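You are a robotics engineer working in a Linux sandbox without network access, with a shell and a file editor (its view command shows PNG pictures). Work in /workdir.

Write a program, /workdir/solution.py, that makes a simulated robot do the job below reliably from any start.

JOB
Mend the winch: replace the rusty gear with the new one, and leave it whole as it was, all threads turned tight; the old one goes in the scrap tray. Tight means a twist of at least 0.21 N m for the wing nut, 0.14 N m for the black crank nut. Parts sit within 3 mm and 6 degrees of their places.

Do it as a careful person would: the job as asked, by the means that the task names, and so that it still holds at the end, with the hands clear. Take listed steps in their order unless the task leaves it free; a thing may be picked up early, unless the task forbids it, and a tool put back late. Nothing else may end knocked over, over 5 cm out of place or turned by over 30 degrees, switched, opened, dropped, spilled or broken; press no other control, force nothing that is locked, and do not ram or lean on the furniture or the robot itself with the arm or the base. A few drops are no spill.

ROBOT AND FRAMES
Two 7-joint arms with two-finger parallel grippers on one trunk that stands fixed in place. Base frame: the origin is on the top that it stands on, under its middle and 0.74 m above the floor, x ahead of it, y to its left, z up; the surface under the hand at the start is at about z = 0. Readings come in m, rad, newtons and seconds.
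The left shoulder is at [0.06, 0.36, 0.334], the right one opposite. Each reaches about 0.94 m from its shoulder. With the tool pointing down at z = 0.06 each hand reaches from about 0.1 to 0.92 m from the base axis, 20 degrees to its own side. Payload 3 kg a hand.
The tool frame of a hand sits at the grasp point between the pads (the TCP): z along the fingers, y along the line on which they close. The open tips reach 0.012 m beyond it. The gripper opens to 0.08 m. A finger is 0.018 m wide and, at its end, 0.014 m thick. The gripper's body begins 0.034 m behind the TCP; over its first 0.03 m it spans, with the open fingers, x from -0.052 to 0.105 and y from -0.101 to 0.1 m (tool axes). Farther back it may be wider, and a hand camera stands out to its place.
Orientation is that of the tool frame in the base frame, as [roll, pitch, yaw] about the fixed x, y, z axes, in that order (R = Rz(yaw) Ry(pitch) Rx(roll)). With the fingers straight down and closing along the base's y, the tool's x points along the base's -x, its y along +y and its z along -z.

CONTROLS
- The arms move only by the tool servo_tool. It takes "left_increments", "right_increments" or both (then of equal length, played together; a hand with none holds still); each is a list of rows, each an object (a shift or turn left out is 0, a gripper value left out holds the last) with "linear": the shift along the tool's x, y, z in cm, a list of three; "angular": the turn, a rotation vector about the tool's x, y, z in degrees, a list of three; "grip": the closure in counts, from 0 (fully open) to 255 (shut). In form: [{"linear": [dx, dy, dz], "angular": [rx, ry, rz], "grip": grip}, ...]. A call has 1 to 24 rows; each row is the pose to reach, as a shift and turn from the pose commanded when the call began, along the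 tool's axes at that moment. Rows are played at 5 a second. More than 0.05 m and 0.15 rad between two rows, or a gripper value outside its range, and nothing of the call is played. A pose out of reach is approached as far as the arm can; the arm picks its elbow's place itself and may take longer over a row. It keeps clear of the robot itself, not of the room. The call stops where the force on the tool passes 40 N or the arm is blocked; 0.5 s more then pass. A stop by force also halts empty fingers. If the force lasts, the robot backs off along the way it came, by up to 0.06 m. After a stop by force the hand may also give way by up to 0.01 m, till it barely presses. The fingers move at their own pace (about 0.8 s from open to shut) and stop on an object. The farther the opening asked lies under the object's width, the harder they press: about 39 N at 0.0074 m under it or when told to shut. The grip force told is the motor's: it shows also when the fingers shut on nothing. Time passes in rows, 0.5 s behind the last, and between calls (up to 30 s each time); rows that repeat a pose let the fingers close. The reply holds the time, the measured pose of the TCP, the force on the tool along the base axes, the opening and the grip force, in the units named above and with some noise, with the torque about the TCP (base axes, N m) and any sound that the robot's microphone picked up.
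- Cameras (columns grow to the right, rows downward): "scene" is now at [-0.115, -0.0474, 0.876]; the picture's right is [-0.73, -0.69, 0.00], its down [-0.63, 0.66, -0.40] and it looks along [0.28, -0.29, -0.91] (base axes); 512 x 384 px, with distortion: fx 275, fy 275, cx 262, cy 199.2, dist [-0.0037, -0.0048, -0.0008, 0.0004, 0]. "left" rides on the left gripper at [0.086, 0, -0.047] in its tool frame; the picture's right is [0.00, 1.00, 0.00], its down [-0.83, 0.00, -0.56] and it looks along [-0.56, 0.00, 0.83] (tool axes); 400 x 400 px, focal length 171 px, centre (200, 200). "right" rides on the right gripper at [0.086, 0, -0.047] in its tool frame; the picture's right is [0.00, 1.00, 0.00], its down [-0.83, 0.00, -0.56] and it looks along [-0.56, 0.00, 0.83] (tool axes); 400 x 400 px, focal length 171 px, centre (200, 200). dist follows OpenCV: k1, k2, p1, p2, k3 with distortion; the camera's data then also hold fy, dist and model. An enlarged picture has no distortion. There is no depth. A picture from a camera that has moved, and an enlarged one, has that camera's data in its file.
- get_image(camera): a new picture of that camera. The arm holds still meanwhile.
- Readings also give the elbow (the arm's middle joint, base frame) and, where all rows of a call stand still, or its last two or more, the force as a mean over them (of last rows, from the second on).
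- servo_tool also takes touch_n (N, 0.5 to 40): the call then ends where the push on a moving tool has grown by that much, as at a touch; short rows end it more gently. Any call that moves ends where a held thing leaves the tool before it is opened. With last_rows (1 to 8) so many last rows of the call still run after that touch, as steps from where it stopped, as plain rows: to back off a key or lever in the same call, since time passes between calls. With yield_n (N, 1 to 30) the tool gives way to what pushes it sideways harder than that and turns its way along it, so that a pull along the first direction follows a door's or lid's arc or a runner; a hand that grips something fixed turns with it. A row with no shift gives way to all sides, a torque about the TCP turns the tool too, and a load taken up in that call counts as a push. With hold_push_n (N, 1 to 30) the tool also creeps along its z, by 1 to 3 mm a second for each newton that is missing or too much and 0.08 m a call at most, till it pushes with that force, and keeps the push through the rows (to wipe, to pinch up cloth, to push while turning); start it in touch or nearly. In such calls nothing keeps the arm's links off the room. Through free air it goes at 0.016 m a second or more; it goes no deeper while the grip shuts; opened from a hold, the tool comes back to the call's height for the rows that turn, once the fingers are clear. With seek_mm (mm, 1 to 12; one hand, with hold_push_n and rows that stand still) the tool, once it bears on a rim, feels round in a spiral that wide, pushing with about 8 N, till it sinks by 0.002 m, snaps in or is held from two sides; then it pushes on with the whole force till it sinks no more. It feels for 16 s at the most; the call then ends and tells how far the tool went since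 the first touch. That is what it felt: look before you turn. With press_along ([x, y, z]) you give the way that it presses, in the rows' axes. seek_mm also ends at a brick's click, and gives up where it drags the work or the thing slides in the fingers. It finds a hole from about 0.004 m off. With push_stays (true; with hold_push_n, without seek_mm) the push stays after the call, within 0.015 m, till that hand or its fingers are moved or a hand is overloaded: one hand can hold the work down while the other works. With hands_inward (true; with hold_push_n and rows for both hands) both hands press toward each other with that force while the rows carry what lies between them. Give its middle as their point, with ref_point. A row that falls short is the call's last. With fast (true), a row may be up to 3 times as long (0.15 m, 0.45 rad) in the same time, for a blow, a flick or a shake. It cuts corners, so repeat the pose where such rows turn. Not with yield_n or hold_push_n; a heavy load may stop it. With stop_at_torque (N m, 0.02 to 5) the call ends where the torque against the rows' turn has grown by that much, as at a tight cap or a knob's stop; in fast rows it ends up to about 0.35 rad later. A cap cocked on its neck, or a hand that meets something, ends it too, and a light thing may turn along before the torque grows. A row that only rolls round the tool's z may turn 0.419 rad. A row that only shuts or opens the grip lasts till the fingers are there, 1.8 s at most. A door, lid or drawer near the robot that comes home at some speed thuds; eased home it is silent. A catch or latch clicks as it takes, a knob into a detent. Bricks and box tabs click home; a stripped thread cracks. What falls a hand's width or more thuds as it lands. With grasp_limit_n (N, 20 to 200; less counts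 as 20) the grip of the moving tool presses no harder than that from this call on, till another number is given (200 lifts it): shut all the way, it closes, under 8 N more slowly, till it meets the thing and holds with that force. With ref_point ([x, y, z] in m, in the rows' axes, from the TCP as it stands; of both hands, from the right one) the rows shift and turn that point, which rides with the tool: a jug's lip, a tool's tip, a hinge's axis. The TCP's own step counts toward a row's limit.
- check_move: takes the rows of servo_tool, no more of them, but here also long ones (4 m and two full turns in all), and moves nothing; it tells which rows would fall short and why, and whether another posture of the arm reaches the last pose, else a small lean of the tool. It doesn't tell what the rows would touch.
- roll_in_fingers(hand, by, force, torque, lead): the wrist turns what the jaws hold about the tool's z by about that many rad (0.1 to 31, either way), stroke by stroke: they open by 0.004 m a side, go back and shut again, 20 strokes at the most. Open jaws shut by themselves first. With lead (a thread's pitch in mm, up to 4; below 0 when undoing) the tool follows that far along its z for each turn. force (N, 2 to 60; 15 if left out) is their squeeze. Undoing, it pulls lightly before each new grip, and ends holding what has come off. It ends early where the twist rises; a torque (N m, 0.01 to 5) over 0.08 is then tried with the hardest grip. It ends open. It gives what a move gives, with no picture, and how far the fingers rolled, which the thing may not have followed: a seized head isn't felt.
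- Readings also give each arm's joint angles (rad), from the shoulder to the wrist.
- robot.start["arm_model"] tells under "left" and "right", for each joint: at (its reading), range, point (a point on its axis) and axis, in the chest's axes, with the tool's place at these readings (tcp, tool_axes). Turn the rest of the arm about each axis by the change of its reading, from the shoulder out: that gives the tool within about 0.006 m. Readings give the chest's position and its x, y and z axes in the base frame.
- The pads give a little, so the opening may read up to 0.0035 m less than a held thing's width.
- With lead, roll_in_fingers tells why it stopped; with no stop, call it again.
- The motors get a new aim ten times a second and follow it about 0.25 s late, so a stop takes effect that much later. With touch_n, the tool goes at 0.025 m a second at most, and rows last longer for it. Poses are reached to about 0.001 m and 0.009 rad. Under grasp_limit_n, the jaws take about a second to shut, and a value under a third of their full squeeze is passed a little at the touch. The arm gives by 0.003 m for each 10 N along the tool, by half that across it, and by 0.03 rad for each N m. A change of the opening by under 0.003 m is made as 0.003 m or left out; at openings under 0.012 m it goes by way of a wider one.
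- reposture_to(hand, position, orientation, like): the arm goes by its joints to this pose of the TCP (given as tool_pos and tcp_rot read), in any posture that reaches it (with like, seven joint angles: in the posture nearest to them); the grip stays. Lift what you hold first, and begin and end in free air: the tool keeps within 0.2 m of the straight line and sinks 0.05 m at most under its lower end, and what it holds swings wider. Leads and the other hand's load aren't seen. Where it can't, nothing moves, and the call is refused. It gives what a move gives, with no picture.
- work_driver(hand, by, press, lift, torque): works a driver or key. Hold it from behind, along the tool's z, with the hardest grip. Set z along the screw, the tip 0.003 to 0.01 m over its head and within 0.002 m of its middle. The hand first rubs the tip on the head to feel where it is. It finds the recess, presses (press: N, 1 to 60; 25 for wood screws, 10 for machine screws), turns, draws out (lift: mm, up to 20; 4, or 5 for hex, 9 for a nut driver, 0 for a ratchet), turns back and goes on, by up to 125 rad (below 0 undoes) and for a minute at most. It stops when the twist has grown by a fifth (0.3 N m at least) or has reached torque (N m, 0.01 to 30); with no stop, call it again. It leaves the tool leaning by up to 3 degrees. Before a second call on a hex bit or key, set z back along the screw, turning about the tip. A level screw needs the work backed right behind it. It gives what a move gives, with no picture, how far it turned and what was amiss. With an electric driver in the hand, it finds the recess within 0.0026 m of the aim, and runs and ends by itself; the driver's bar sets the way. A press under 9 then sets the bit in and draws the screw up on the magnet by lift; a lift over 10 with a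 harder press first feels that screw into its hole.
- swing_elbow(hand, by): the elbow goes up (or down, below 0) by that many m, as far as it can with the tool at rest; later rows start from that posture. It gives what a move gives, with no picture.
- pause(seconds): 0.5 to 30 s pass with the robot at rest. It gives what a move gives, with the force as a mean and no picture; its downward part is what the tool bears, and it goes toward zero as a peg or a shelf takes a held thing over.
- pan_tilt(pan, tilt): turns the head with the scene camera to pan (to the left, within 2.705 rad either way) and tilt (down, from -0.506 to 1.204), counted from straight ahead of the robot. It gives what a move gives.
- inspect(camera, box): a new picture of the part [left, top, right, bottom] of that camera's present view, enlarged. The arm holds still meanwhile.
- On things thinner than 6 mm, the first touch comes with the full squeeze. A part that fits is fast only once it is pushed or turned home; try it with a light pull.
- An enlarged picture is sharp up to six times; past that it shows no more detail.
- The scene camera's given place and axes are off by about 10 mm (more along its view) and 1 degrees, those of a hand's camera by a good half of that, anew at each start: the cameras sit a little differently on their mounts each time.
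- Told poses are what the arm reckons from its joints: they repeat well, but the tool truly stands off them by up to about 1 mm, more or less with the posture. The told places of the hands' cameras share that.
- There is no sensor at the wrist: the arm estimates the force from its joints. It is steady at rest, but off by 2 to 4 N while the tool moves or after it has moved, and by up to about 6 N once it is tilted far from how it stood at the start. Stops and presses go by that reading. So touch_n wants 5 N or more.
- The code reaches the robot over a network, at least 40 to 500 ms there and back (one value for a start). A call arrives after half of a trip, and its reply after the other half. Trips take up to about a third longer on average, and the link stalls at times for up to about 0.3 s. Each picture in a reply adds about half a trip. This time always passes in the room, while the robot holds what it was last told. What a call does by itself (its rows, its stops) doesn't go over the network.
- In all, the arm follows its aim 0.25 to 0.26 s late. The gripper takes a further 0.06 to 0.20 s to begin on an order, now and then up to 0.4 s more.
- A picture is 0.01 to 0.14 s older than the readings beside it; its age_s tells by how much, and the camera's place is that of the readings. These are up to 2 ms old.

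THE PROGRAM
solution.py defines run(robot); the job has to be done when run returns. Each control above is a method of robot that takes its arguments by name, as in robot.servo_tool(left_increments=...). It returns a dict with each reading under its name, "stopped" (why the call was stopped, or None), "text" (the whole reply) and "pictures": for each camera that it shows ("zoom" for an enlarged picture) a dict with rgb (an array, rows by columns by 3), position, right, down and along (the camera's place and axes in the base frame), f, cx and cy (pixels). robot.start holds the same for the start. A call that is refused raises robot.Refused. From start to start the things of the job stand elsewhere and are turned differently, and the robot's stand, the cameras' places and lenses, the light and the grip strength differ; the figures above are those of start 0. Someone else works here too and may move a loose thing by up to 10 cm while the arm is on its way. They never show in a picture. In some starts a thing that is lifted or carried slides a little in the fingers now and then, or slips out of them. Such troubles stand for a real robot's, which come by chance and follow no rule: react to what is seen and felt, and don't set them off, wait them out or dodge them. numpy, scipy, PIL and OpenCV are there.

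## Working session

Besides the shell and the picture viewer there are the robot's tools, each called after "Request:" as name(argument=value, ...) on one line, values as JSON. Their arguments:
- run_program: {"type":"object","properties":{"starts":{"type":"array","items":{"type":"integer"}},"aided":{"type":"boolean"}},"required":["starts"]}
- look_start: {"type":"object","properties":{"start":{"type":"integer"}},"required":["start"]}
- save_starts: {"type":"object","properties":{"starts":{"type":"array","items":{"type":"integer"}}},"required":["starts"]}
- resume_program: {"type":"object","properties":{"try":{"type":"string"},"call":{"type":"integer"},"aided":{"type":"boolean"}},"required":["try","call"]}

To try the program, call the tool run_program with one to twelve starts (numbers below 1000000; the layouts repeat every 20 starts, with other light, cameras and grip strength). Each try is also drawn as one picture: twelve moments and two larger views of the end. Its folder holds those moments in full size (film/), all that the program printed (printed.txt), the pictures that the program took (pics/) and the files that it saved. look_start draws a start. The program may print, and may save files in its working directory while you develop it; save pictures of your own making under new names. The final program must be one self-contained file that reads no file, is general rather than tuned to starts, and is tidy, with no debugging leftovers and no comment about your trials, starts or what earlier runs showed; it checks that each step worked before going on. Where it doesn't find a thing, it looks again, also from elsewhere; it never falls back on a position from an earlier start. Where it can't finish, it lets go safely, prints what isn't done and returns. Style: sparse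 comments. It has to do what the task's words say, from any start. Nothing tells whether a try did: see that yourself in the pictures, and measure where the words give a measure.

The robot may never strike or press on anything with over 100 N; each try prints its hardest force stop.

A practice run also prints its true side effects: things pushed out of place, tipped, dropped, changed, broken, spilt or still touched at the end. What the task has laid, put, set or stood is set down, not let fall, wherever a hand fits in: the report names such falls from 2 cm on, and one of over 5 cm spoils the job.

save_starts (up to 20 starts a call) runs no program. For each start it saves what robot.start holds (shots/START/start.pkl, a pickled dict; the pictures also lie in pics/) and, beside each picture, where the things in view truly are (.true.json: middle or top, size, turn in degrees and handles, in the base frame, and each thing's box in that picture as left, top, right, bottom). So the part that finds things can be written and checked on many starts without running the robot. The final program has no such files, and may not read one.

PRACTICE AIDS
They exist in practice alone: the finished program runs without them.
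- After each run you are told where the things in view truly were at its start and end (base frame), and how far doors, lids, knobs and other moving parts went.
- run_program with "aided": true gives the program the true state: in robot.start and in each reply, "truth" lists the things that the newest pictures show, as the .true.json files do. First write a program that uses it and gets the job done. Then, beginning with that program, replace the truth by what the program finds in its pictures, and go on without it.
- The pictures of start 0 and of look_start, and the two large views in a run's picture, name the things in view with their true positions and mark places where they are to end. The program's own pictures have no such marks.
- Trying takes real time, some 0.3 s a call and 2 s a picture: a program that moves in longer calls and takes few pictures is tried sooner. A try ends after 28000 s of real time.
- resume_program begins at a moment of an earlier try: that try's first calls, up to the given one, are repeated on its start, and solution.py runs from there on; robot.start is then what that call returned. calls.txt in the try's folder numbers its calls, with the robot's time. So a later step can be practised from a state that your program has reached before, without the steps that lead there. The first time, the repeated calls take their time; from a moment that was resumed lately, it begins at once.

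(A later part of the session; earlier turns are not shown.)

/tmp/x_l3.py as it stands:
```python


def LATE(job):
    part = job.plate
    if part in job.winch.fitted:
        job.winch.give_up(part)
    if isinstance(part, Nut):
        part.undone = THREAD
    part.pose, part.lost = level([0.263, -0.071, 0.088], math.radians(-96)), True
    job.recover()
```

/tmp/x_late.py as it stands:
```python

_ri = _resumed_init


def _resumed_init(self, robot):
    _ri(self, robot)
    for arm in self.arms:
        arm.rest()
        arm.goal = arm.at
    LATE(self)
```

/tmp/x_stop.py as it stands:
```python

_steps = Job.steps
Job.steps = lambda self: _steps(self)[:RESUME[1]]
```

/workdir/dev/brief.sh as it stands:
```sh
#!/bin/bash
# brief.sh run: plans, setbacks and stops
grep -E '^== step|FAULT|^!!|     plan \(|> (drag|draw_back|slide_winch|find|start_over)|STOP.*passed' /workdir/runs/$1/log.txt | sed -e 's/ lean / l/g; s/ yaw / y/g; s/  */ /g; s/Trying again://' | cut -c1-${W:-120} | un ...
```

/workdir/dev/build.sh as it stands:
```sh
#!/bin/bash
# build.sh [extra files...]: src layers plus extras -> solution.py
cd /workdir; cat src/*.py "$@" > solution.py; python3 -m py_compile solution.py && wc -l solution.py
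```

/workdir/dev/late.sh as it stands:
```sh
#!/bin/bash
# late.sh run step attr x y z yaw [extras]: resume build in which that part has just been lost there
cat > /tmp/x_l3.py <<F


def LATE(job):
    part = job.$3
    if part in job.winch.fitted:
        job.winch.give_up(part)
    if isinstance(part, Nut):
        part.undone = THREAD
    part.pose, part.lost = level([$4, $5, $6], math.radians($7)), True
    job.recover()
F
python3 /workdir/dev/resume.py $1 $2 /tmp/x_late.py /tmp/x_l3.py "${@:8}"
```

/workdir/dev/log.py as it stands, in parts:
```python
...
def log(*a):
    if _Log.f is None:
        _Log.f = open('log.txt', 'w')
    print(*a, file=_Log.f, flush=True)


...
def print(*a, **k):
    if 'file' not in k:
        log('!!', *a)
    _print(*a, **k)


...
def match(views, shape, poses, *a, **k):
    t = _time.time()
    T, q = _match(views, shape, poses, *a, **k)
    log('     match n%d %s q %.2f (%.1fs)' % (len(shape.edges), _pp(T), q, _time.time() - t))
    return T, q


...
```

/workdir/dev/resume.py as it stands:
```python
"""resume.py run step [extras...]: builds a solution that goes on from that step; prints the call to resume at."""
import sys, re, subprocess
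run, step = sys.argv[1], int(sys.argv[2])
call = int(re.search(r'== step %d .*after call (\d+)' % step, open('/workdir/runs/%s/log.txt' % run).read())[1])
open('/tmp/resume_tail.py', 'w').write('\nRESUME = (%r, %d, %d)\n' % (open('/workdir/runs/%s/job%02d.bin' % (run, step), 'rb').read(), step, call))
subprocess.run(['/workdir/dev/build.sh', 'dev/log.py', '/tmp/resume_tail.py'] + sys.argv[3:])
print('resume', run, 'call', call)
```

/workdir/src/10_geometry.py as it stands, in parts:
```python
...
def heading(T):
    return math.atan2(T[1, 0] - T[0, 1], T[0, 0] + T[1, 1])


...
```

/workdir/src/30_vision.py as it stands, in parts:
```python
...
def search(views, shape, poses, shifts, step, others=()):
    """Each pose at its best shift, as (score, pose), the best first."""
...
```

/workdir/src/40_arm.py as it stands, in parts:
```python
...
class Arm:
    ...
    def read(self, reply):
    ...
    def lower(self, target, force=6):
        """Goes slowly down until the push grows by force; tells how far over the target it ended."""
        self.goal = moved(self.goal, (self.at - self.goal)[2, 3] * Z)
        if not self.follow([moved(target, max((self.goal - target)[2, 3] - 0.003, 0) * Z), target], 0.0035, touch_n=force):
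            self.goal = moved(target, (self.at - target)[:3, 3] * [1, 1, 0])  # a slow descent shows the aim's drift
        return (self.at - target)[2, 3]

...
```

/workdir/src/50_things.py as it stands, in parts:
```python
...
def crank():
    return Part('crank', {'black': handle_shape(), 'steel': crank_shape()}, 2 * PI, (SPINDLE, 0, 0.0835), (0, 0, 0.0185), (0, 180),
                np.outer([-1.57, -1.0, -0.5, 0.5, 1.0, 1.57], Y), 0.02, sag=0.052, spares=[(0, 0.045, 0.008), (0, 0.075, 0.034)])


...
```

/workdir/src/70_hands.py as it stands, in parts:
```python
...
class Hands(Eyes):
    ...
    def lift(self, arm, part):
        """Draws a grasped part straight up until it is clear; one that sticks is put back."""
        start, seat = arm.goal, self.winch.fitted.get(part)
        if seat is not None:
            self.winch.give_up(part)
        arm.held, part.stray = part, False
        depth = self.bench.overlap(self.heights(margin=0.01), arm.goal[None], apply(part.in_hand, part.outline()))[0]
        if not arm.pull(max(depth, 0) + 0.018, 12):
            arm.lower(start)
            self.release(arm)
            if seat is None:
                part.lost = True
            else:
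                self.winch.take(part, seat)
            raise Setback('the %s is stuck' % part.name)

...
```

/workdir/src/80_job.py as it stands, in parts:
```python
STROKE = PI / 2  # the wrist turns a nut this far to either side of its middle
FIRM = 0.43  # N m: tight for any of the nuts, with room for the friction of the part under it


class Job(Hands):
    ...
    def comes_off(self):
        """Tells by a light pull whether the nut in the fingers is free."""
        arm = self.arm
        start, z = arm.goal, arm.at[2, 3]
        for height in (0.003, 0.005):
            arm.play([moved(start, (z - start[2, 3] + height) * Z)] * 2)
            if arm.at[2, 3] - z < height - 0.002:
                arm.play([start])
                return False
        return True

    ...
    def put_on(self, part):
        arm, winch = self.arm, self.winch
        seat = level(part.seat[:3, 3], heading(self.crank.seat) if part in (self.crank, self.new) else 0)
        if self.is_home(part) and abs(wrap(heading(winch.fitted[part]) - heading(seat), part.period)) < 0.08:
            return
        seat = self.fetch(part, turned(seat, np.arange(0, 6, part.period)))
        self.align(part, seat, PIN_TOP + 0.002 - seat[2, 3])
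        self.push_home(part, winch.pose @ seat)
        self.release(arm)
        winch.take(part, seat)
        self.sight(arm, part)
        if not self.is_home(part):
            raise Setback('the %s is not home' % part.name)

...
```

```bash
cd /workdir && cat src/40_arm.py
```

```text
FLIP = pose(R=np.diag([-1.0, 1.0, -1.0]))
HIGH = 0.33  # the fingers pass over everything on the bench
WRIST = 2.0  # how far the wrist is turned from its middle, rad
# Points on the hand's underside in the tool's axes: its bar, the pieces before and behind that, the camera and the wrist.
BODY = np.array([[x, y, z] for xs, half, z in ((np.linspace(-0.022, 0.022, 5), 0.1, -0.031), ((-0.033, 0.033), 0.1, -0.075),
                                               ((-0.053, -0.038), 0.04, -0.042), ((0.05,), 0.025, -0.065), ((0.07, 0.088, 0.106), 0.025, -0.048))
                 for x in xs for y in np.linspace(-half, half, round(half / 0.00625) + 1)]
                + [*0.065 * circle(12) - 0.13 * Z, *0.075 * circle(12) - 0.2 * Z, *0.075 * circle(12) - 0.28 * Z])


class Setback(Exception):
    """A step went wrong in a way that a new look and try may mend."""


class Stuck(Exception):
    """The job can't go on."""


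class NoWay(Stuck):
    """No move was found for what is wanted."""


def hand(p, yaw):
    return level(p, yaw) @ FLIP


def leaning(yaw, tilt, shallow):
    """The hand leaning on the origin, its tips as low as if it stood upright; if shallow, they don't reach past the origin as far."""
    sine = math.sin(tilt)
    return hand(0 * Z, yaw) @ pose([-0.012 * sine * abs(sine) * shallow, 0, 0.012 * (1 - math.cos(tilt)) - 0.009 * abs(sine)], turn(tilt * Y))


def hand_yaw(T):
    return np.arctan2(-T[..., 1, 0] - T[..., 0, 1], T[..., 1, 1] - T[..., 0, 0])


def fingertips(width):
    return np.array([[x, side * (width / 2 + y), z] for x in (-0.009, 0.009) for side in (-1, 1)
                     for y, z in ((0, 0.012), (0.014, 0.012), (0.025, -0.018))])


class Arm:
    def __init__(self, robot, side):
        self.robot, self.side = robot, side
        self.sign = 1 if side == 'right' else -1
        self.shoulder = np.array(robot.start['arm_model'][side]['point'][0]) * [1, 1, 0]
        self.read(robot.start)
        self.goal = self.at
        picture = robot.start['pictures'][side]
        self.mount = Mount(inverse(self.at) @ camera_pose(picture))
        self.lens = picture['f'], picture['cx']
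        self.home = self.station(0.34, -0.15)
        self.held, self.held_width = None, 0.0  # the part in the fingers
        self.bumps = 0

    def read(self, reply):
        def get(name):
            return np.array(reply['%s_%s' % (self.side, name)], float)

        self.at = pose(get('tool_pos'), Rotation.from_euler('xyz', get('tcp_rot')).as_matrix())
        self.force, self.twist = get('ft_force'), get('wrist_torque')[2]
        self.width, self.joints = float(get('width')), get('joint angles')
        return reply

    def radius(self, p):
        return np.linalg.norm((p - self.shoulder)[..., :2], axis=-1)

    def bearing(self, p):
        return np.arctan2(p[..., 1] - self.shoulder[1], p[..., 0] - self.shoulder[0])

    def inward(self, T):
        return self.sign * self.bearing(T[:3, 3])

    def around(self, radius, bearing, z):
        return self.shoulder + [radius * math.cos(bearing), radius * math.sin(bearing), z]

    def middle(self, p):
        """The yaw at which the wrist is in the middle of its range."""
        return self.bearing(p) + self.sign * PI / 4

    def wrist(self, T):
        return wrap(hand_yaw(T) - self.middle(T[..., :3, 3]))

    def over(self, p, wrist=0.0):
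        return hand(p, self.middle(p) + wrist)

    def station(self, radius, inward):
        return self.over(self.around(radius, self.sign * inward, HIGH))

    def crowding(self, p):
        """How far (m) places lie outside the zone in which this hand works with ease."""
        other = np.linalg.norm((p - self.shoulder * [1, -1, 0])[..., :2], axis=-1)
        gaps = 0.31 - self.radius(p), self.radius(p) - 0.74, 0.265 - other, 0.2 - np.linalg.norm(p[..., :2], axis=-1)
        return np.maximum(gaps, 0).sum(0)

    def strain(self, T):
        """How hard poses are for the arm. A leaning hand bends the wrist, and rolls it if it leans aside."""
        p, way = T[..., :3, 3], T[..., :3, 2]
        out = unit((p - self.shoulder) * [1, 1, 0])
        bend = 1.85 * (self.radius(p) - 0.33) + 3 * (p[..., 2] - 0.03) - 1.6 * (way * out).sum(-1)
        aside = np.cross(out, way)[..., 2]
        wrist = abs(self.wrist(T) + 0.7 * np.arctan2(aside, np.maximum(bend, 0.2)))
        rim = (T[..., :2, :] @ np.array([[0, 0.1, -0.04, 1], [0, -0.1, -0.04, 1], [0.1, 0, -0.05, 1]]).T).swapaxes(-1, -2)
        column = np.linalg.norm(np.stack([rim[..., 0], abs(rim[..., 1])], -1) - abs(self.shoulder[:2]), axis=-1).min(-1)
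        excess = np.maximum([0.2 * (wrist - WRIST), 0.15 * (0.6 * abs(aside) - bend - 0.2), 3 * (0.115 - column)], 0)
        return self.crowding(p - 0.2 * way) + excess.sum(0)

    def rows(self, poses, widths=None):
        rows, last = [], np.zeros(3)
        for k, T in enumerate(poses):
            step = inverse(self.goal) @ T
            vector = turn_vector(step[:3, :3])
            if norm(last) > 2 and vector @ last < 0:
                vector = vector - 2 * PI * unit(vector)
            last = vector
            rows.append({'linear': (step[:3, 3] * 100).tolist(), 'angular': np.degrees(vector).tolist()})
            if widths and widths.get(k) is not None:
                rows[-1]['grip'] = int(round(np.clip(255 * (1 - widths[k] / 0.08), 0, 255)))
        return {self.side + '_increments': rows}

    def reaches(self, poses):
        return 'fall short' not in self.robot.check_move(**self.rows(poses))['text']

    def play(self, poses, widths=None, **options):
        """One call of up to 24 poses; widths maps a row to the opening asked there. Tells why it stopped."""
        start = self.goal
        stopped = self.read(self.robot.servo_tool(**self.rows(poses, widths), **options))['stopped']
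        self.goal = self.at if stopped else poses[-1]
        if stopped and "row's line" in stopped:
            way = unit(poses[-1][:3, 3] - start[:3, 3])
            self.goal = moved(poses[-1], way * (way @ (self.at[:3, 3] - poses[-1][:3, 3])))
        if self.held and self.width < 0.4 * self.held_width:
            part, self.held = self.held, None
            part.pose, part.lost = self.at @ part.in_hand, True
            raise Setback('the %s slipped out of the fingers' % part.name)
        return stopped

    def line(self, start, end, count=40):
        """Poses on a straight way that keeps off the shoulder and never winds the wrist past its stops."""
        a, b = start[:3, 3], end[:3, 3]
        wrists = [self.wrist(T) for T in (start, end)]
        leans = [turn_vector(hand(0 * Z, hand_yaw(T))[:3, :3].T @ T[:3, :3]) for T in (start, end)]
        length, poses = norm((b - a)[:2]), []
        for t in np.linspace(0, 1, count + 1):
            p = a + t * (b - a)
            nearest = min(self.radius(a) + t * length / 2, self.radius(b) + (1 - t) * length / 2, 0.32)
            p = self.around(max(self.radius(p), nearest), self.bearing(p), p[2])
            poses.append(self.over(p, wrists[0] + t * (wrists[1] - wrists[0])) @ pose(R=turn(leans[0] + t * (leans[1] - leans[0]))))
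        return np.array(poses)

    def follow(self, poses, step=0.03, swing=0.13, width=None, **options):
        """Plays a way, cut into rows of that length; tells why it stopped."""
        poses = [self.goal] + list(poses)
        moves = [(b[:3, 3] - a[:3, 3], turn_vector(b[:3, :3] @ a[:3, :3].T)) for a, b in zip(poses, poses[1:])]
        cost = np.cumsum([0] + [max(norm(shift) / step, norm(vector) / swing, 1e-6) for shift, vector in moves])
        count, rows = math.ceil(cost[-1]), []
        for place in np.interp(np.arange(1, count + 1) / count * cost[-1], cost, range(len(cost))):
            k = min(int(place), len(moves) - 1)
            shift, vector = ((place - k) * part for part in moves[k])
            rows.append(pose(poses[k][:3, 3] + shift, turn(vector) @ poses[k][:3, :3]))
        for k in range(0, count, 24):
            stopped = self.play(rows[k:k + 24], {0: width}, **options)
            if stopped:
                return stopped
        return None

    def miss(self, target):
        return mismatch(target, self.at)

    def resting(self):
        return self.miss(self.home) < 0.02

    def run_through(self, poses, within=0.003, **options):
        """A way through free air that has to arrive; else the hand goes back."""
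        start = self.goal
        if self.follow(poses, **options):
            self.bumps += 1
            raise (Setback if self.bumps < 5 else Stuck)('the %s arm met something on its way' % self.side)
        for _ in range(2):
            if within < self.miss(poses[-1]) < 0.03:
                self.goal = self.at
                self.follow(poses[-1:])
        if self.miss(poses[-1]) > 0.003:
            self.goal = self.at
        if self.miss(poses[-1]) > within:
            self.follow([start, *poses[:np.argmin([self.miss(T) for T in poses])]][::-1])
            self.goal = self.at
            raise Setback('the %s arm fell short' % self.side)

    def move(self, target, within=0.003, **options):
        self.run_through(self.line(self.goal, target), within, **options)

    def rise(self, z):
        if self.goal[2, 3] < z - 0.01:
            self.straighten()
        if self.goal[2, 3] < z - 0.001:
            self.run_through([moved(self.goal, (z - self.goal[2, 3]) * Z)], 0.01)

    def retreat(self, z):
        """Goes up as far toward that height as the arm can, and from there upright to where it moves freely."""
        self.straighten()
        self.follow([moved(self.goal, (z - self.goal[2, 3]) * Z)])
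        self.goal, p = self.at, self.at[:3, 3]
        self.move(self.over(self.around(np.clip(self.radius(p), 0.28, 0.76), self.bearing(p), z), self.wrist(self.at)), 0.01)

    def lower(self, target, force=6):
        """Goes slowly down until the push grows by force; tells how far over the target it ended."""
        self.goal = moved(self.goal, (self.at - self.goal)[2, 3] * Z)
        if not self.follow([moved(target, max((self.goal - target)[2, 3] - 0.003, 0) * Z), target], 0.0035, touch_n=force):
            self.goal = moved(target, (self.at - target)[:3, 3] * [1, 1, 0])  # a slow descent shows the aim's drift
        return (self.at - target)[2, 3]

    def pull(self, height, force):
        """Goes slowly up; tells whether nothing held the hand back."""
        target = moved(self.goal, height * Z)
        return not self.follow([target], 0.005, touch_n=force) and self.force[2] > -force

    def jaws(self, width):
        self.play([self.goal], {0: width})

    def grips(self, width):
        """Tells whether the shut fingers have something of up to that width between them."""
        self.held_width = self.width
        return 0.001 < self.width < width + 0.0035

    def let_go(self, gap):
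        part, self.held = self.held, None
        if part:
            part.pose = self.at @ part.in_hand
        self.jaws(self.width + gap)

    def rest(self):
        self.read(self.robot.pause(seconds=0.5))

    def swing(self, by):
        self.read(self.robot.swing_elbow(hand=self.side, by=by))

    def straighten(self):
        """Brings an elbow that has drifted sideways back up; a shoulder at its stop is eased off it first."""
        if abs(math.sin(self.joints[1]) * math.sin(self.joints[2])) > 0.18 and not self.twisted():
            if abs(self.joints[0]) > 2.8:
                self.follow([moved(self.goal, 0.004 * unit((self.goal[:3, 3] - self.shoulder) * [1, 1, 0]))])
            self.swing(0.2)

    def twisted(self):
        """Tells whether the shoulder has wound half round, which swings the elbow wide on the way outward."""
        return abs(self.joints[2]) > 1.7

    def look(self, points=None, margin=0.01):
        """A picture from the hand, enlarged round the points."""
        self.rest()
        if points is None:
            return View(self.robot.get_image(camera=self.side)['pictures'][self.side], self.mount, self.width, self.at[:3, 3])
        f, half = self.lens
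        c = apply(inverse(self.at @ self.mount.true()), points)
        depth = np.maximum(c[:, 2:], 0.03)
        uv, pad = f * c[:, :2] / depth + half, f * margin / depth
        low, high = (uv - pad).min(0).clip(0, 2 * half), (uv + pad).max(0).clip(0, 2 * half)
        size = int(np.clip((high - low).max(), half / 3, 2 * half))
        corner = ((low + high - size) / 2).clip(0, 2 * half - size).astype(int)
        reply = self.robot.inspect(camera=self.side, box=corner.tolist() + (corner + size).tolist())
        return View(reply['pictures']['zoom'], self.mount, self.width, self.at[:3, 3])
```

```bash
cd /workdir && cat > /tmp/pulls.py <<'E'
import re,glob,sys,collections
import numpy as np
out=collections.defaultdict(list)
for f in sorted(sum((glob.glob('/workdir/runs/%s*/log.txt'%p) for p in sys.argv[1:]),[])):
    L=[l for l in open(f) if l.startswith(('  #','== step','   > lift','   > start_over'))]
    step=''
    for i,l in enumerate(L):
        if l.startswith('== step'): step=' '.join(l.split()[3:6])
        m=re.match(r'  #\d+ servo_tool (left_|right)=2 t\d+ \[\S+ \S+ (\S+)\].*f\[([^\]]*)\]',l)
        if m and 'nut' in step:
            p=re.search(r' t\d+ \[\S+ \S+ (\S+)\].*f\[([^\]]*)\]',L[i-1])
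            if not p: continue
            fz=float(m[3].split()[2]); f0=float(p[2].split()[2]); dz=float(m[2])-float(p[1])
            nxt='lift' if '> lift' in L[i+1] or 'start_over' in L[i+1] else 'again' if re.match(r'  #\d+ servo_tool (left_|right)=2 t',L[i+1]) else 'back'
            out[step.split()[0],step.split()[1],nxt].append((fz,f0,dz,f.split('/')[3]))
for k,v in sorted(out.items()):
    a=np.array([x[:3] for x in v]); print(k,len(v),'fz',np.percentile(a[:,0],[0,5,50,95,100]),'dz',np.percentile(a[:,2],[0,5,50,95,100]).round(1))
    if k[2]!='back': print('    ',[x for x in v if x[0]<-6][:8])
E
python3 /tmp/pulls.py 070 074 06
```

```text
('screw_on', 'black', 'back') 71 fz [-10.  -9.  -1.   2.   3.] dz [ 0.   0.   0.  38.  50.9]
('screw_on', 'wing', 'again') 8 fz [-13.    -9.15  -1.     1.65   2.  ] dz [0.  0.  1.9 4.7 5.3]
     [(-13.0, -2.0, 1.0, '074_start284')]
('screw_on', 'wing', 'back') 245 fz [-14.   -9.8  -1.    2.    4. ] dz [-38.6  -0.2   0.    0.5  57. ]
('screw_on', 'wing', 'lift') 5 fz [-15.  -12.2  -1.   -0.    0. ] dz [1.8 1.8 1.9 2.2 2.2]
     [(-15.0, -13.0, 2.200000000000003, '074_start284')]
('take_off', 'black', 'again') 40 fz [-2. -2. -1.  1.  1.] dz [1.5 1.9 2.8 3.5 3.5]
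     []
('take_off', 'black', 'back') 69 fz [-14. -10.  -6.   1.   2.] dz [-33.6  -0.3   0.   29.9  30.7]
('take_off', 'black', 'lift') 40 fz [-3. -3. -1.  1.  2.] dz [1.  1.6 1.9 2.7 3.3]
     []
('take_off', 'wing', 'again') 76 fz [-3. -3. -1.  1.  2.] dz [2.2 2.5 2.9 3.3 3.6]
     []
('take_off', 'wing', 'back') 251 fz [-14.  -9.  -2.   1.   2.] dz [-0.3  0.  47.  48.2 55.2]
('take_off', 'wing', 'lift') 76 fz [-4. -3. -1.  1.  2.] dz [1.1 1.7 2.  2.5 2.7]
     []
```

```bash
cd /workdir && cat /tmp/ed.py && python3 - <<'E'
import sys; sys.path.insert(0,'/tmp')
def sub(f,a,b):
    s=open(f).read(); assert s.count(a)==1,(f,a,s.count(a)); open(f,'w').write(s.replace(a,b))
sub('src/80_job.py',"if arm.at[2, 3] - z < height - 0.002:","if arm.at[2, 3] - z < height - 0.002 or arm.force[2] < -7:")
sub('src/70_hands.py',"            arm.lower(start)\n","            arm.lower(start, 25)\n")
sub('src/80_job.py',"FIRM = 0.43  # N m: tight for any of the nuts, with room for the friction of the part under it\n","FIRM = 0.43  # N m: tight for any of the nuts, with room for the friction of the part under it\nCREEP = 0.04  # rad by which tightening the black nut turns the crank along\n")
sub('src/80_job.py',"heading(self.crank.seat) if part in (self.crank, self.new) else 0)","heading(self.crank.seat) + CREEP if part in (self.crank, self.new) else 0)")
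E
cat src/60_eyes.py; dev/late.sh 070_start265 11 plate 0.3975 0.191 0.16 -95 /tmp/x_stop.py
```

```text
def sub(p, old, new, count=1):
    s=open(p).read()
    assert s.count(old)>=1, (p, old)
    open(p,'w').write(s.replace(old,new,count))
def between(p, a, b, new):
    s=open(p).read(); i=s.index(a); j=s.index(b,i)
    open(p,'w').write(s[:i]+new+s[j:])


class Eyes:
    """Keeps track of where the things are."""

    def __init__(self, robot):
        self.robot, self.bench = robot, Bench()
        self.arms = [Arm(robot, side) for side in ('right', 'left')]
        self.old, self.new = gear('rusty gear', 'rust'), gear('new gear', 'gold')
        self.plate, self.crank, self.knob = cover_plate(), crank(), black_nut()
        self.wings = [wing_nut(-STUD), wing_nut(STUD)]
        self.stack = [self.plate, *self.wings, self.crank, self.knob]
        self.winch = Winch([self.old] + self.stack)
        self.tray = Thing('scrap tray', {'red': tray_shape()}, PI)
        self.origin = None  # where the winch belongs

    def where(self, thing):
        return self.winch.pose @ self.winch.fitted[thing] if thing in self.winch.fitted else thing.pose

    def loose(self, *apart):
        held = [arm.held for arm in self.arms]
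        return [thing for thing in [self.winch, self.tray, self.old, self.new] + self.stack
                if thing.pose is not None and thing not in [*held, *apart]]

    def heights(self, *apart, margin=0.015):
        return self.bench.heights([(thing.shape, thing.pose) for thing in self.loose(*apart) if not thing.lost], margin)

    def around(self, thing):
        """The shapes that may hide a thing."""
        held = [(arm.held.shape, arm.at @ arm.held.in_hand) for arm in self.arms if arm.held not in (None, thing)]
        return [(other.shape, other.pose) for other in self.loose(thing) if not other.lost] + held

    def patches(self, view, thing):
        """Where a picture shows the thing's colour, at the height of its mark."""
        z, area = thing.resting(np.eye(3))[1][2], norm(np.ptp(thing.mark.corners(), axis=0) / 2) ** 2
        return [view.on_level(uv, z) for uv in blobs(view, thing.colour, z, 0.1 * area, 3.5 * area)]

    def floors(self, thing, point):
        """The heights at which a fallen part may lie there: on the winch's foot or plate, on the bench, or on a small part."""
        if self.winch.covers(point):
            return 0.009, 0.058
        return (0, 0.016) if any(norm((other.pose[:3, 3] - point)[:2]) < thing.extent() for other in self.loose(thing, self.winch)) else (0,)

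    def identify(self, views, thing, point, falls=()):
        """The pose that best explains the patch seen toward a point, and how well (0 if it isn't the thing)."""
        found, step, others = [(0, 0, None)], thing.extent() / 25, self.around(thing)
        for fall, floor in itertools.product([0 * Z, *falls], (0, 0.009, 0.016, 0.058) if len(falls) else (0,)):
            T, mark = thing.resting(turn(fall))
            middle = views[0].on_level(views[0].project(point), floor + mark[2])
            if not len(falls) or floor in self.floors(thing, middle):
                poses = [level(middle, yaw) @ moved(T, -mark) for yaw in np.arange(0, 2 * PI if fall.any() else thing.period + 0.01, 0.1)]
                T, quality = match(views, thing.shape, poses, grid(12 * step, step), step, FALLEN if fall.any() else ON_BENCH, others)
                share = np.mean([thing.coloured(view, T) for view in views])
                twin = any(other.name == thing.name and norm((self.where(other) - T)[:2, 3]) < 0.015
                           for other in self.loose(thing) + list(self.winch.fitted))
                if quality > 0.4 and share > 0.2 and not twin and not thing.belied(views[0], T):
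                    found.append((quality * share, quality, T))
        return max(found, key=lambda entry: entry[0])[1:]

    def spot(self, views, thing):
        """Looks for a standing thing at each patch of its colour; tells whether it is there."""
        tried, found = [], [(0, None)]
        for point in (point for view in views for point in self.patches(view, thing)):
            near = sorted((view for view in views if view.inside(view.project(point), 10)), key=lambda view: -view.scale(point))[:3]
            if near and found[-1][0] < 0.58 and all(norm(point - other) > thing.extent() / 3 for other in tried):
                tried.append(point)
                found.append(self.identify(near, thing, point))
        thing.pose = max(found, key=lambda entry: entry[0])[1]
        return thing.pose is not None

    def trace(self, view, thing):
        """Refines the pose of a thing on the bench."""
        standing = lean(thing.pose) < 0.1 and thing.pose[2, 3] < 0.002
        for span, reach, step in ((0.04 if thing is self.winch else 0.3, 0.008, 0.001), (0.5, 0.024, 0.002)):
            poses = turned(thing.pose, thing.turns(span, 3 * step))
            T, quality = match([view], thing.shape, poses, grid(reach, step), step, ON_BENCH if standing else FALLEN, self.around(thing))
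            if quality > thing.SEEN - thing.faint + 5 * (reach - 0.008) and not thing.belied(view, T):
                return thing.place(level(T[:3, 3] * [1, 1, 0], heading(T)) if standing else T)
        thing.lost = True
        raise Setback('the %s is not where it was' % thing.name)

    def trace_fitted(self, view, part):
        """Refines the turn and height of a part on the winch; tells whether it is seen there."""
        winch, seat = self.winch, self.winch.fitted[part]
        winch.give_up(part)
        found = []
        for span, heights in ((0.1, [-0.001, 0, 0.001]), (PI, np.arange(-0.002, 0.032, 0.001) + part.seat[2, 3] - seat[2, 3])):
            poses = turned(part.pose @ part.sag, part.turns(span))
            found.append(match([view], part.shape, poses, np.outer(heights, Z), 0.001, ON_PIN, self.around(part)))
        T, quality = found[int(found[1][1] > found[0][1] + 0.05)]
        seen = quality > part.SEEN and quality * part.coloured(view, T) > 0.16
        if seen:
            z = T[2, 3] if abs(T[2, 3] - seat[2, 3]) > 0.003 else seat[2, 3]
            seat = level(np.r_[seat[:2, 3], z], heading(T) - heading(winch.pose))
        winch.take(part, seat)
        return seen

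    def trace_held(self, arm):
        """Looks whether the held part has slid in the fingers, and notes how it sits then."""
        part = arm.held
        view = arm.look(apply(arm.at @ part.in_hand, part.shape.corners()), 0.02)
        axes, before = view.tool[:3, :3], view.tool @ part.in_hand
        quality = support([view], part.shape, fit([view], part.shape, before, IN_HAND, axes=axes, reaches=(3, 2, 1.5)))
        poses = [view.tool @ pose(R=turn(tilt * Y)) @ part.in_hand for tilt in np.linspace(-0.6, 0.6, 25)]
        T, better = match([view], part.shape, poses, grid(0.012, 0.001, axes.T[::2] * [[0.5], [1]]), 0.001, SLID, axes=axes)
        slid = better > max(0.55, quality + 0.2)
        if slid:
            part.in_hand = inverse(view.tool) @ T
        return slid

    def sight(self, arm, thing):
        """A close look at a thing that is about to be touched, or has just been."""
        fitted = thing in self.winch.fitted
        whole = self.winch if fitted else thing
        view = arm.look(whole.corners(), 0.025)
        unhidden, every = (len(view.visible(whole.shape, whole.pose, others)[0]) for others in (self.around(whole), ()))
        if unhidden >= 0.4 * every:
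            self.trace(view, whole)
        if fitted and not self.trace_fitted(view, thing):
            self.winch.give_up(thing)
            thing.lost = True
            raise Setback('the %s is not on the winch' % thing.name)

    def on_seat(self, arm, part):
        """Looks whether a lost part has dropped onto its pin."""
        last = part.pose
        if norm((self.winch.pose @ part.seat - last)[:2, 3]) > 0.04:
            return False
        view = arm.look(self.winch.corners(), 0.025)
        self.trace(view, self.winch)
        self.winch.take(part, level(part.seat[:3, 3], heading(last) - heading(self.winch.pose)))
        seen = self.trace_fitted(view, part)
        if not seen:
            self.winch.give_up(part)
            part.pose, part.lost = last, True
        return seen

    def guesses(self, arm, thing, reach):
        """Close pictures of the patches of a lost thing's colour within that reach of its last place, each with the pose that fits it."""
        last = thing.pose[:3, 3] * [1, 1, 0]
        wide = arm.look(last + reach * circle(8), thing.extent())
        points = sorted((p for p in self.patches(wide, thing) + [last] if norm(p - last) < reach + thing.extent()), key=lambda p: norm(p - last))
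        found = []
        for point in points[:8]:
            view = arm.look(point[None], 2 * thing.extent())
            quality, T = self.identify([view], thing, point, thing.falls)
            if quality:
                found.append((view, T))
            if quality > 0.75:
                break
        return found

    def second_look(self, arm, thing, view, guess):
        """How well a guess holds from another side, and the pose that both pictures show."""
        views, others, found = [view, arm.look(apply(guess, thing.shape.corners()), 0.025)], self.around(thing), []
        middle = centre(apply(guess, thing.shape.corners()))
        ray = unit(middle - view.camera()[:3, 3])
        tipped = [pose(middle, turn(tilt)) @ moved(guess, -middle) for tilt in grid(0.4, 0.08, unit(np.cross(ray, [X, Y])))]
        lying = turned(guess, thing.turns(0.2)), grid(0.003, 0.001), FALLEN if lean(guess) > 0.05 else ON_BENCH, 0
        propped = tipped, grid(0.025, 0.001, [ray]), PROPPED, 0.05
        for poses, shifts, spread, handicap in (lying, propped):
            T = match(views, thing.shape, poses, shifts, 0.001, spread, others)[0]
            each = [support([one], thing.shape, fit([one], thing.shape, T, np.full(6, 0.001), others, reaches=(3, 2)), others) for one in views]
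            found.append(((min(each) + np.mean(each)) / 2 - handicap, T))
        return max(found, key=lambda entry: entry[0])

    def found_at(self, thing, T):
        if thing is self.winch:
            self.origin = T @ inverse(thing.pose) @ self.origin
        stayed = norm(centre(apply(T, thing.shape.corners())) - centre(thing.corners())) < 0.005
        thing.faint, thing.stray = min(thing.faint + 0.05, 0.15) * stayed, True
        thing.place(T)
        self.bench.bare |= self.bench.footprint(thing.corners(), 0.01)
2207 solution.py
resume 070_start265 call 335
```

Request:
resume_program(try="070_start265", call=356, aided=true)

```text
start 265: the program ran to its end; ended at 881 s after 133 calls; force stops 0; side effects: none; picture: runs/075_start265/film.png
truly, at the start (base frame, m): winch frame middle [0.337, 0.196, 0.055], turned -95.0 degrees; new gear middle [0.358, 0.058, 0.044], turned 88.0 degrees; winch cover plate middle [0.337, 0.196, 0.06], turned -95.0 degrees; winch crank middle [0.37, 0.164, 0.106], turned -95.0 degrees; wing nut middle [0.343, 0.272, 0.067], turned -95.0 degrees; wing nut middle [0.331, 0.12, 0.067], turned -95.0 degrees; black crank nut middle [0.334, 0.167, 0.108], turned -95.0 degrees; rusty gear middle [0.335, 0.167, 0.056], turned -95.0 degrees; winch scrap top [0.291, -0.176, 0.004], turned -85.0 degrees; leaflet middle [0.557, 0.156, 0.133], turned -86.0 degrees; oil can middle [0.63, 0.58, 0.093], turned -75.0 degrees; scrap tray middle [0.291, -0.176, 0.018], turned -85.0 degrees
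truly, at the end (base frame, m): winch frame middle [0.285, 0.217, 0.055], turned -99.0 degrees; new gear middle [0.28, 0.188, 0.056], turned 83.0 degrees; winch cover plate middle [0.285, 0.216, 0.06], turned -99.0 degrees; winch crank middle [0.239, 0.037, 0.024], turned -59.0 degrees; wing nut middle [0.509, -0.181, 0.01], turned -120.0 degrees; wing nut middle [0.205, 0.12, 0.01], turned -44.0 degrees; black crank nut middle [0.209, 0.08, 0.008], turned 36.0 degrees; rusty gear middle [0.305, -0.174, 0.048], turned -115.0 degrees; winch scrap top [0.291, -0.176, 0.004], turned -85.0 degrees; leaflet middle [0.559, 0.156, 0.133], turned -86.0 degrees; scrap tray middle [0.291, -0.176, 0.018], turned -85.0 degrees; oil can middle [0.63, 0.58, 0.093], turned -75.0 degrees
Trying again: the winch did not follow the hand
Trying again: the winch did not follow the hand
The winch is mended.
steps 11
```

```bash
cd /workdir && W=110 dev/brief.sh 075_start265 | head -30; dev/late.sh 070_start271 15 knob 0.3534 0.094 0.14 147
```

```text
> find cover plate
== step 11 put_on cover plate after call 346
> drag cover plate
> draw_back cover plate
> slide_winch 
plan ('right', '[-25.0 0.0 52.0] y180.0 l22.9', '[311.6 208.7 0.0] y-94.9 l0.0')
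> drag cover plate
> draw_back cover plate
> slide_winch 
plan ('right', '[-25.0 0.0 52.0] y180.0 l22.9', '[292.8 216.9 0.0] y-105.2 l0.0')
!!  the winch did not follow the hand
> find cover plate
> drag cover plate
> draw_back cover plate
> slide_winch 
plan ('right', '[-25.0 0.0 52.0] y180.0 l22.9', '[276.2 222.7 0.0] y-107.8 l0.0')
!!  the winch did not follow the hand
> find cover plate
> drag cover plate
plan ('right', '[-30.0 0.0 15.5] y180.0 l0.0', '[285.7 217.0 54.0] y-98.9 l0.0')
!! The winch is mended.
!! steps 11
2204 solution.py
resume 070_start271 call 876
```

Request:
resume_program(try="070_start271", call=913, aided=true)

```text
start 271: the program ran to its end; ended at 2266 s after 184 calls; force stops 0; side effects: none; picture: runs/076_start271/film.png
truly, at the start (base frame, m): winch frame middle [0.236, 0.117, 0.055], turned -56.0 degrees; new gear middle [0.408, -0.019, 0.044], turned -113.0 degrees; winch cover plate middle [0.236, 0.117, 0.06], turned -56.0 degrees; winch crank middle [0.281, 0.113, 0.106], turned -56.0 degrees; wing nut middle [0.194, 0.181, 0.067], turned -56.0 degrees; wing nut middle [0.278, 0.054, 0.067], turned -56.0 degrees; black crank nut middle [0.252, 0.093, 0.108], turned -56.0 degrees; rusty gear middle [0.252, 0.093, 0.056], turned -56.0 degrees; winch scrap top [0.233, -0.161, 0.004], turned -38.0 degrees; leaflet middle [0.592, -0.148, 0.133], turned -86.0 degrees; oil can middle [0.63, 0.38, 0.093], turned -75.0 degrees; scrap tray middle [0.233, -0.161, 0.018], turned -38.0 degrees
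truly, at the end (base frame, m): winch frame middle [0.243, 0.117, 0.055], turned -56.0 degrees; new gear middle [0.259, 0.093, 0.056], turned -116.0 degrees; winch cover plate middle [0.242, 0.117, 0.06], turned -56.0 degrees; winch crank middle [0.288, 0.112, 0.106], turned -57.0 degrees; wing nut middle [0.2, 0.18, 0.067], turned 175.0 degrees; wing nut middle [0.285, 0.054, 0.067], turned 160.0 degrees; black crank nut middle [0.259, 0.093, 0.108], turned -54.0 degrees; rusty gear middle [0.233, -0.163, 0.048], turned -98.0 degrees; winch scrap top [0.233, -0.161, 0.004], turned -38.0 degrees; oil can middle [0.63, 0.38, 0.093], turned -75.0 degrees; wire brush middle [0.62, -0.52, 0.02], turned -98.0 degrees
Trying again: the fingers came down on something beside the black nut
Trying again: the fingers came down on something beside the black nut
The winch is mended.
steps 17
```

```bash
cd /workdir && dev/late.sh 070_start273 8 plate 0.263 -0.071 0.088 -96 /tmp/x_stop.py
```

```text
2207 solution.py
resume 070_start273 call 310
```

Request:
resume_program(try="070_start273", call=325, aided=true)

```text
start 273: the program ran to its end; ended at 849 s after 43 calls; force stops 0; side effects: none; picture: runs/077_start273/film.png
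truly, at the start (base frame, m): winch frame middle [0.213, 0.085, 0.055], turned -80.0 degrees; new gear middle [0.339, 0.052, 0.044], turned -90.0 degrees; winch cover plate middle [0.213, 0.085, 0.06], turned -80.0 degrees; winch crank middle [0.253, 0.062, 0.106], turned -80.0 degrees; black crank nut middle [0.218, 0.056, 0.108], turned -80.0 degrees; winch scrap top [0.262, -0.136, 0.004], turned 72.0 degrees; leaflet middle [0.501, 0.188, 0.133], turned -89.0 degrees; oil can middle [0.63, 0.58, 0.093], turned -75.0 degrees; wire brush middle [0.62, -0.32, 0.02], turned -98.0 degrees
truly, at the end (base frame, m): winch frame middle [0.21, 0.072, 0.055], turned -80.0 degrees; new gear middle [0.339, 0.052, 0.044], turned -90.0 degrees; winch cover plate middle [0.39, -0.139, 0.006], turned -120.0 degrees; winch crank middle [0.499, -0.177, 0.024], turned -120.0 degrees; black crank nut middle [0.289, 0.219, 0.008], turned 1.0 degrees; rusty gear middle [0.215, 0.043, 0.056], turned -80.0 degrees; winch scrap top [0.262, -0.136, 0.004], turned 72.0 degrees; scrap tray middle [0.262, -0.136, 0.018], turned 72.0 degrees; leaflet middle [0.501, 0.188, 0.133], turned -89.0 degrees; oil can middle [0.63, 0.58, 0.093], turned -75.0 degrees
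The winch is mended.
steps 8
```

```bash
cd /workdir && W=110 dev/brief.sh 070_start268 | tail -22; python3 dev/resume.py 070_start268 13 /tmp/x_stop.py
```

```text
plan ('left', '[0.0 0.0 24.0] y0.0 l0.0', '[210.0 40.0 0.0] y-120.0 l0.0')
FAULT wing nut at [279.4 -189.0 83.6] y-52.4 l0.0
!!  the wing nut slipped out of the fingers
> find wing nut
== step 7 take_off wing nut after call 215
plan ('left', '[0.0 0.0 24.0] y0.0 l0.0', '[330.0 80.0 0.0] y-90.0 l0.0')
== step 8 take_off cover plate after call 278
plan ('left', '[-30.0 0.0 15.5] y0.0 l0.0', '[430.0 140.0 0.0] y-60.0 l0.0')
== step 9 scrap after call 303
plan ('left', '[0.0 0.0 85.0] y-30.0 l0.0', '[210.0 -40.0 0.0] y-90.0 l0.0')
plan ('right', '[0.0 0.0 85.0] y-150.0 l0.0', '[359.9 -602.8 4.0] y151.6 l0.0')
== step 10 put_on new gear after call 349
plan ('left', '[2.8 -1.6 87.9] y150.0 l31.5', '[210.0 -40.0 0.0] y60.0 l0.0')
plan ('left', '[0.0 0.0 85.0] y-150.0 l0.0', '[312.1 -236.5 12.0] y24.9 l0.0')
== step 11 put_on cover plate after call 403
plan ('left', '[-30.0 0.0 15.5] y0.0 l0.0', '[314.9 -207.5 54.0] y-95.0 l0.0')
== step 12 screw_on wing nut after call 432
plan ('left', '[0.0 0.0 24.0] y0.0 l0.0', '[321.5 -131.5 58.0] y-95.1 l0.0')
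== step 13 screw_on wing nut after call 518
> drag wing nut
!! Stopped: there is no way to get at the wing nut. Not done: fit the wing nut, fit the crank, fit the black n
!! steps 13
2187 solution.py
resume 070_start268 call 518
```

Request:
resume_program(try="070_start268", call=518, aided=true)

```text
start 268: the program ran to its end; ended at 1375 s after 180 calls; force stops 0; side effects: none; picture: runs/078_start268/film.png
truly, at the start (base frame, m): winch frame middle [0.316, -0.208, 0.055], turned -95.0 degrees; new gear middle [0.185, -0.333, 0.044], turned 71.0 degrees; winch cover plate middle [0.316, -0.208, 0.06], turned -95.0 degrees; winch crank middle [0.349, -0.24, 0.106], turned -95.0 degrees; wing nut middle [0.322, -0.132, 0.067], turned -95.0 degrees; wing nut middle [0.309, -0.283, 0.067], turned -95.0 degrees; black crank nut middle [0.313, -0.236, 0.108], turned -95.0 degrees; rusty gear middle [0.314, -0.236, 0.056], turned -95.0 degrees; winch scrap top [0.367, -0.605, 0.004], turned -118.0 degrees; leaflet middle [0.528, -0.206, 0.133], turned -90.0 degrees; oil can middle [0.58, 0.18, 0.093], turned -75.0 degrees; scrap tray middle [0.367, -0.605, 0.018], turned -118.0 degrees
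truly, at the end (base frame, m): winch frame middle [0.369, 0.028, 0.055], turned -96.0 degrees; new gear middle [0.366, -0.002, 0.056], turned 24.0 degrees; winch cover plate middle [0.369, 0.028, 0.06], turned -96.0 degrees; winch crank middle [0.199, -0.136, 0.024], turned -119.0 degrees; wing nut middle [0.361, -0.048, 0.067], turned 129.0 degrees; black crank nut middle [0.287, -0.041, 0.008], turned -147.0 degrees; rusty gear middle [0.367, -0.604, 0.048], turned 152.0 degrees; winch scrap top [0.367, -0.605, 0.004], turned -118.0 degrees; leaflet middle [0.528, -0.206, 0.133], turned -90.0 degrees; oil can middle [0.58, 0.18, 0.093], turned -75.0 degrees; scrap tray middle [0.367, -0.605, 0.018], turned -118.0 degrees; wire brush middle [0.57, -0.72, 0.02], turned -98.0 degrees
Trying again: the wing nut slipped out of the fingers
The winch is mended.
steps 13
```

```bash
cd /workdir && cat dev/x_fault.py && dev/build.sh dev/log.py dev/x_fault.py
```

```text
# ---- development only: lets go of a carried part now and then, to exercise the recovery ----
_play = Arm.play


class _Fault:
    rng = None
    steps = set()


def _faulty_play(self, poses, widths=None, **options):
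    if _Fault.rng is None:
        _Fault.rng = np.random.default_rng(int(self.robot.start['pictures']['left']['rgb'].sum()))
        _Fault.steps = set(_Fault.rng.choice(np.arange(4, 16), 4, replace=False).tolist())
    part = self.held
    way = poses[-1][:3, 3] - self.goal[:3, 3]
    if (part and not isinstance(part, Winch) and _Log.step in _Fault.steps and len(poses) > 2 and norm(way) > 0.015
            and not ('touch_n' in options and way[2] < 0) and _Fault.rng.random() < 0.4):
        _Fault.steps.discard(_Log.step)
        k = int(_Fault.rng.integers(0, len(poses) - 1))
        log('FAULT', part.name, 'at', _pp(poses[k] @ part.in_hand))
        self.held = None
        _play(self, poses[:k + 3], {k: self.width + 0.006}, **options)
        self.held = part
        return _play(self, [self.goal], {0: 0.0}) or _play(self, [self.goal] * 3)
    return _play(self, poses, widths, **options)


Arm.play = _faulty_play
_shown = print


def print(*a, **k):
    if a and a[0] == 'Trying again:':
        return log('!!', *a)
    _shown(*a, **k)
2219 solution.py
```

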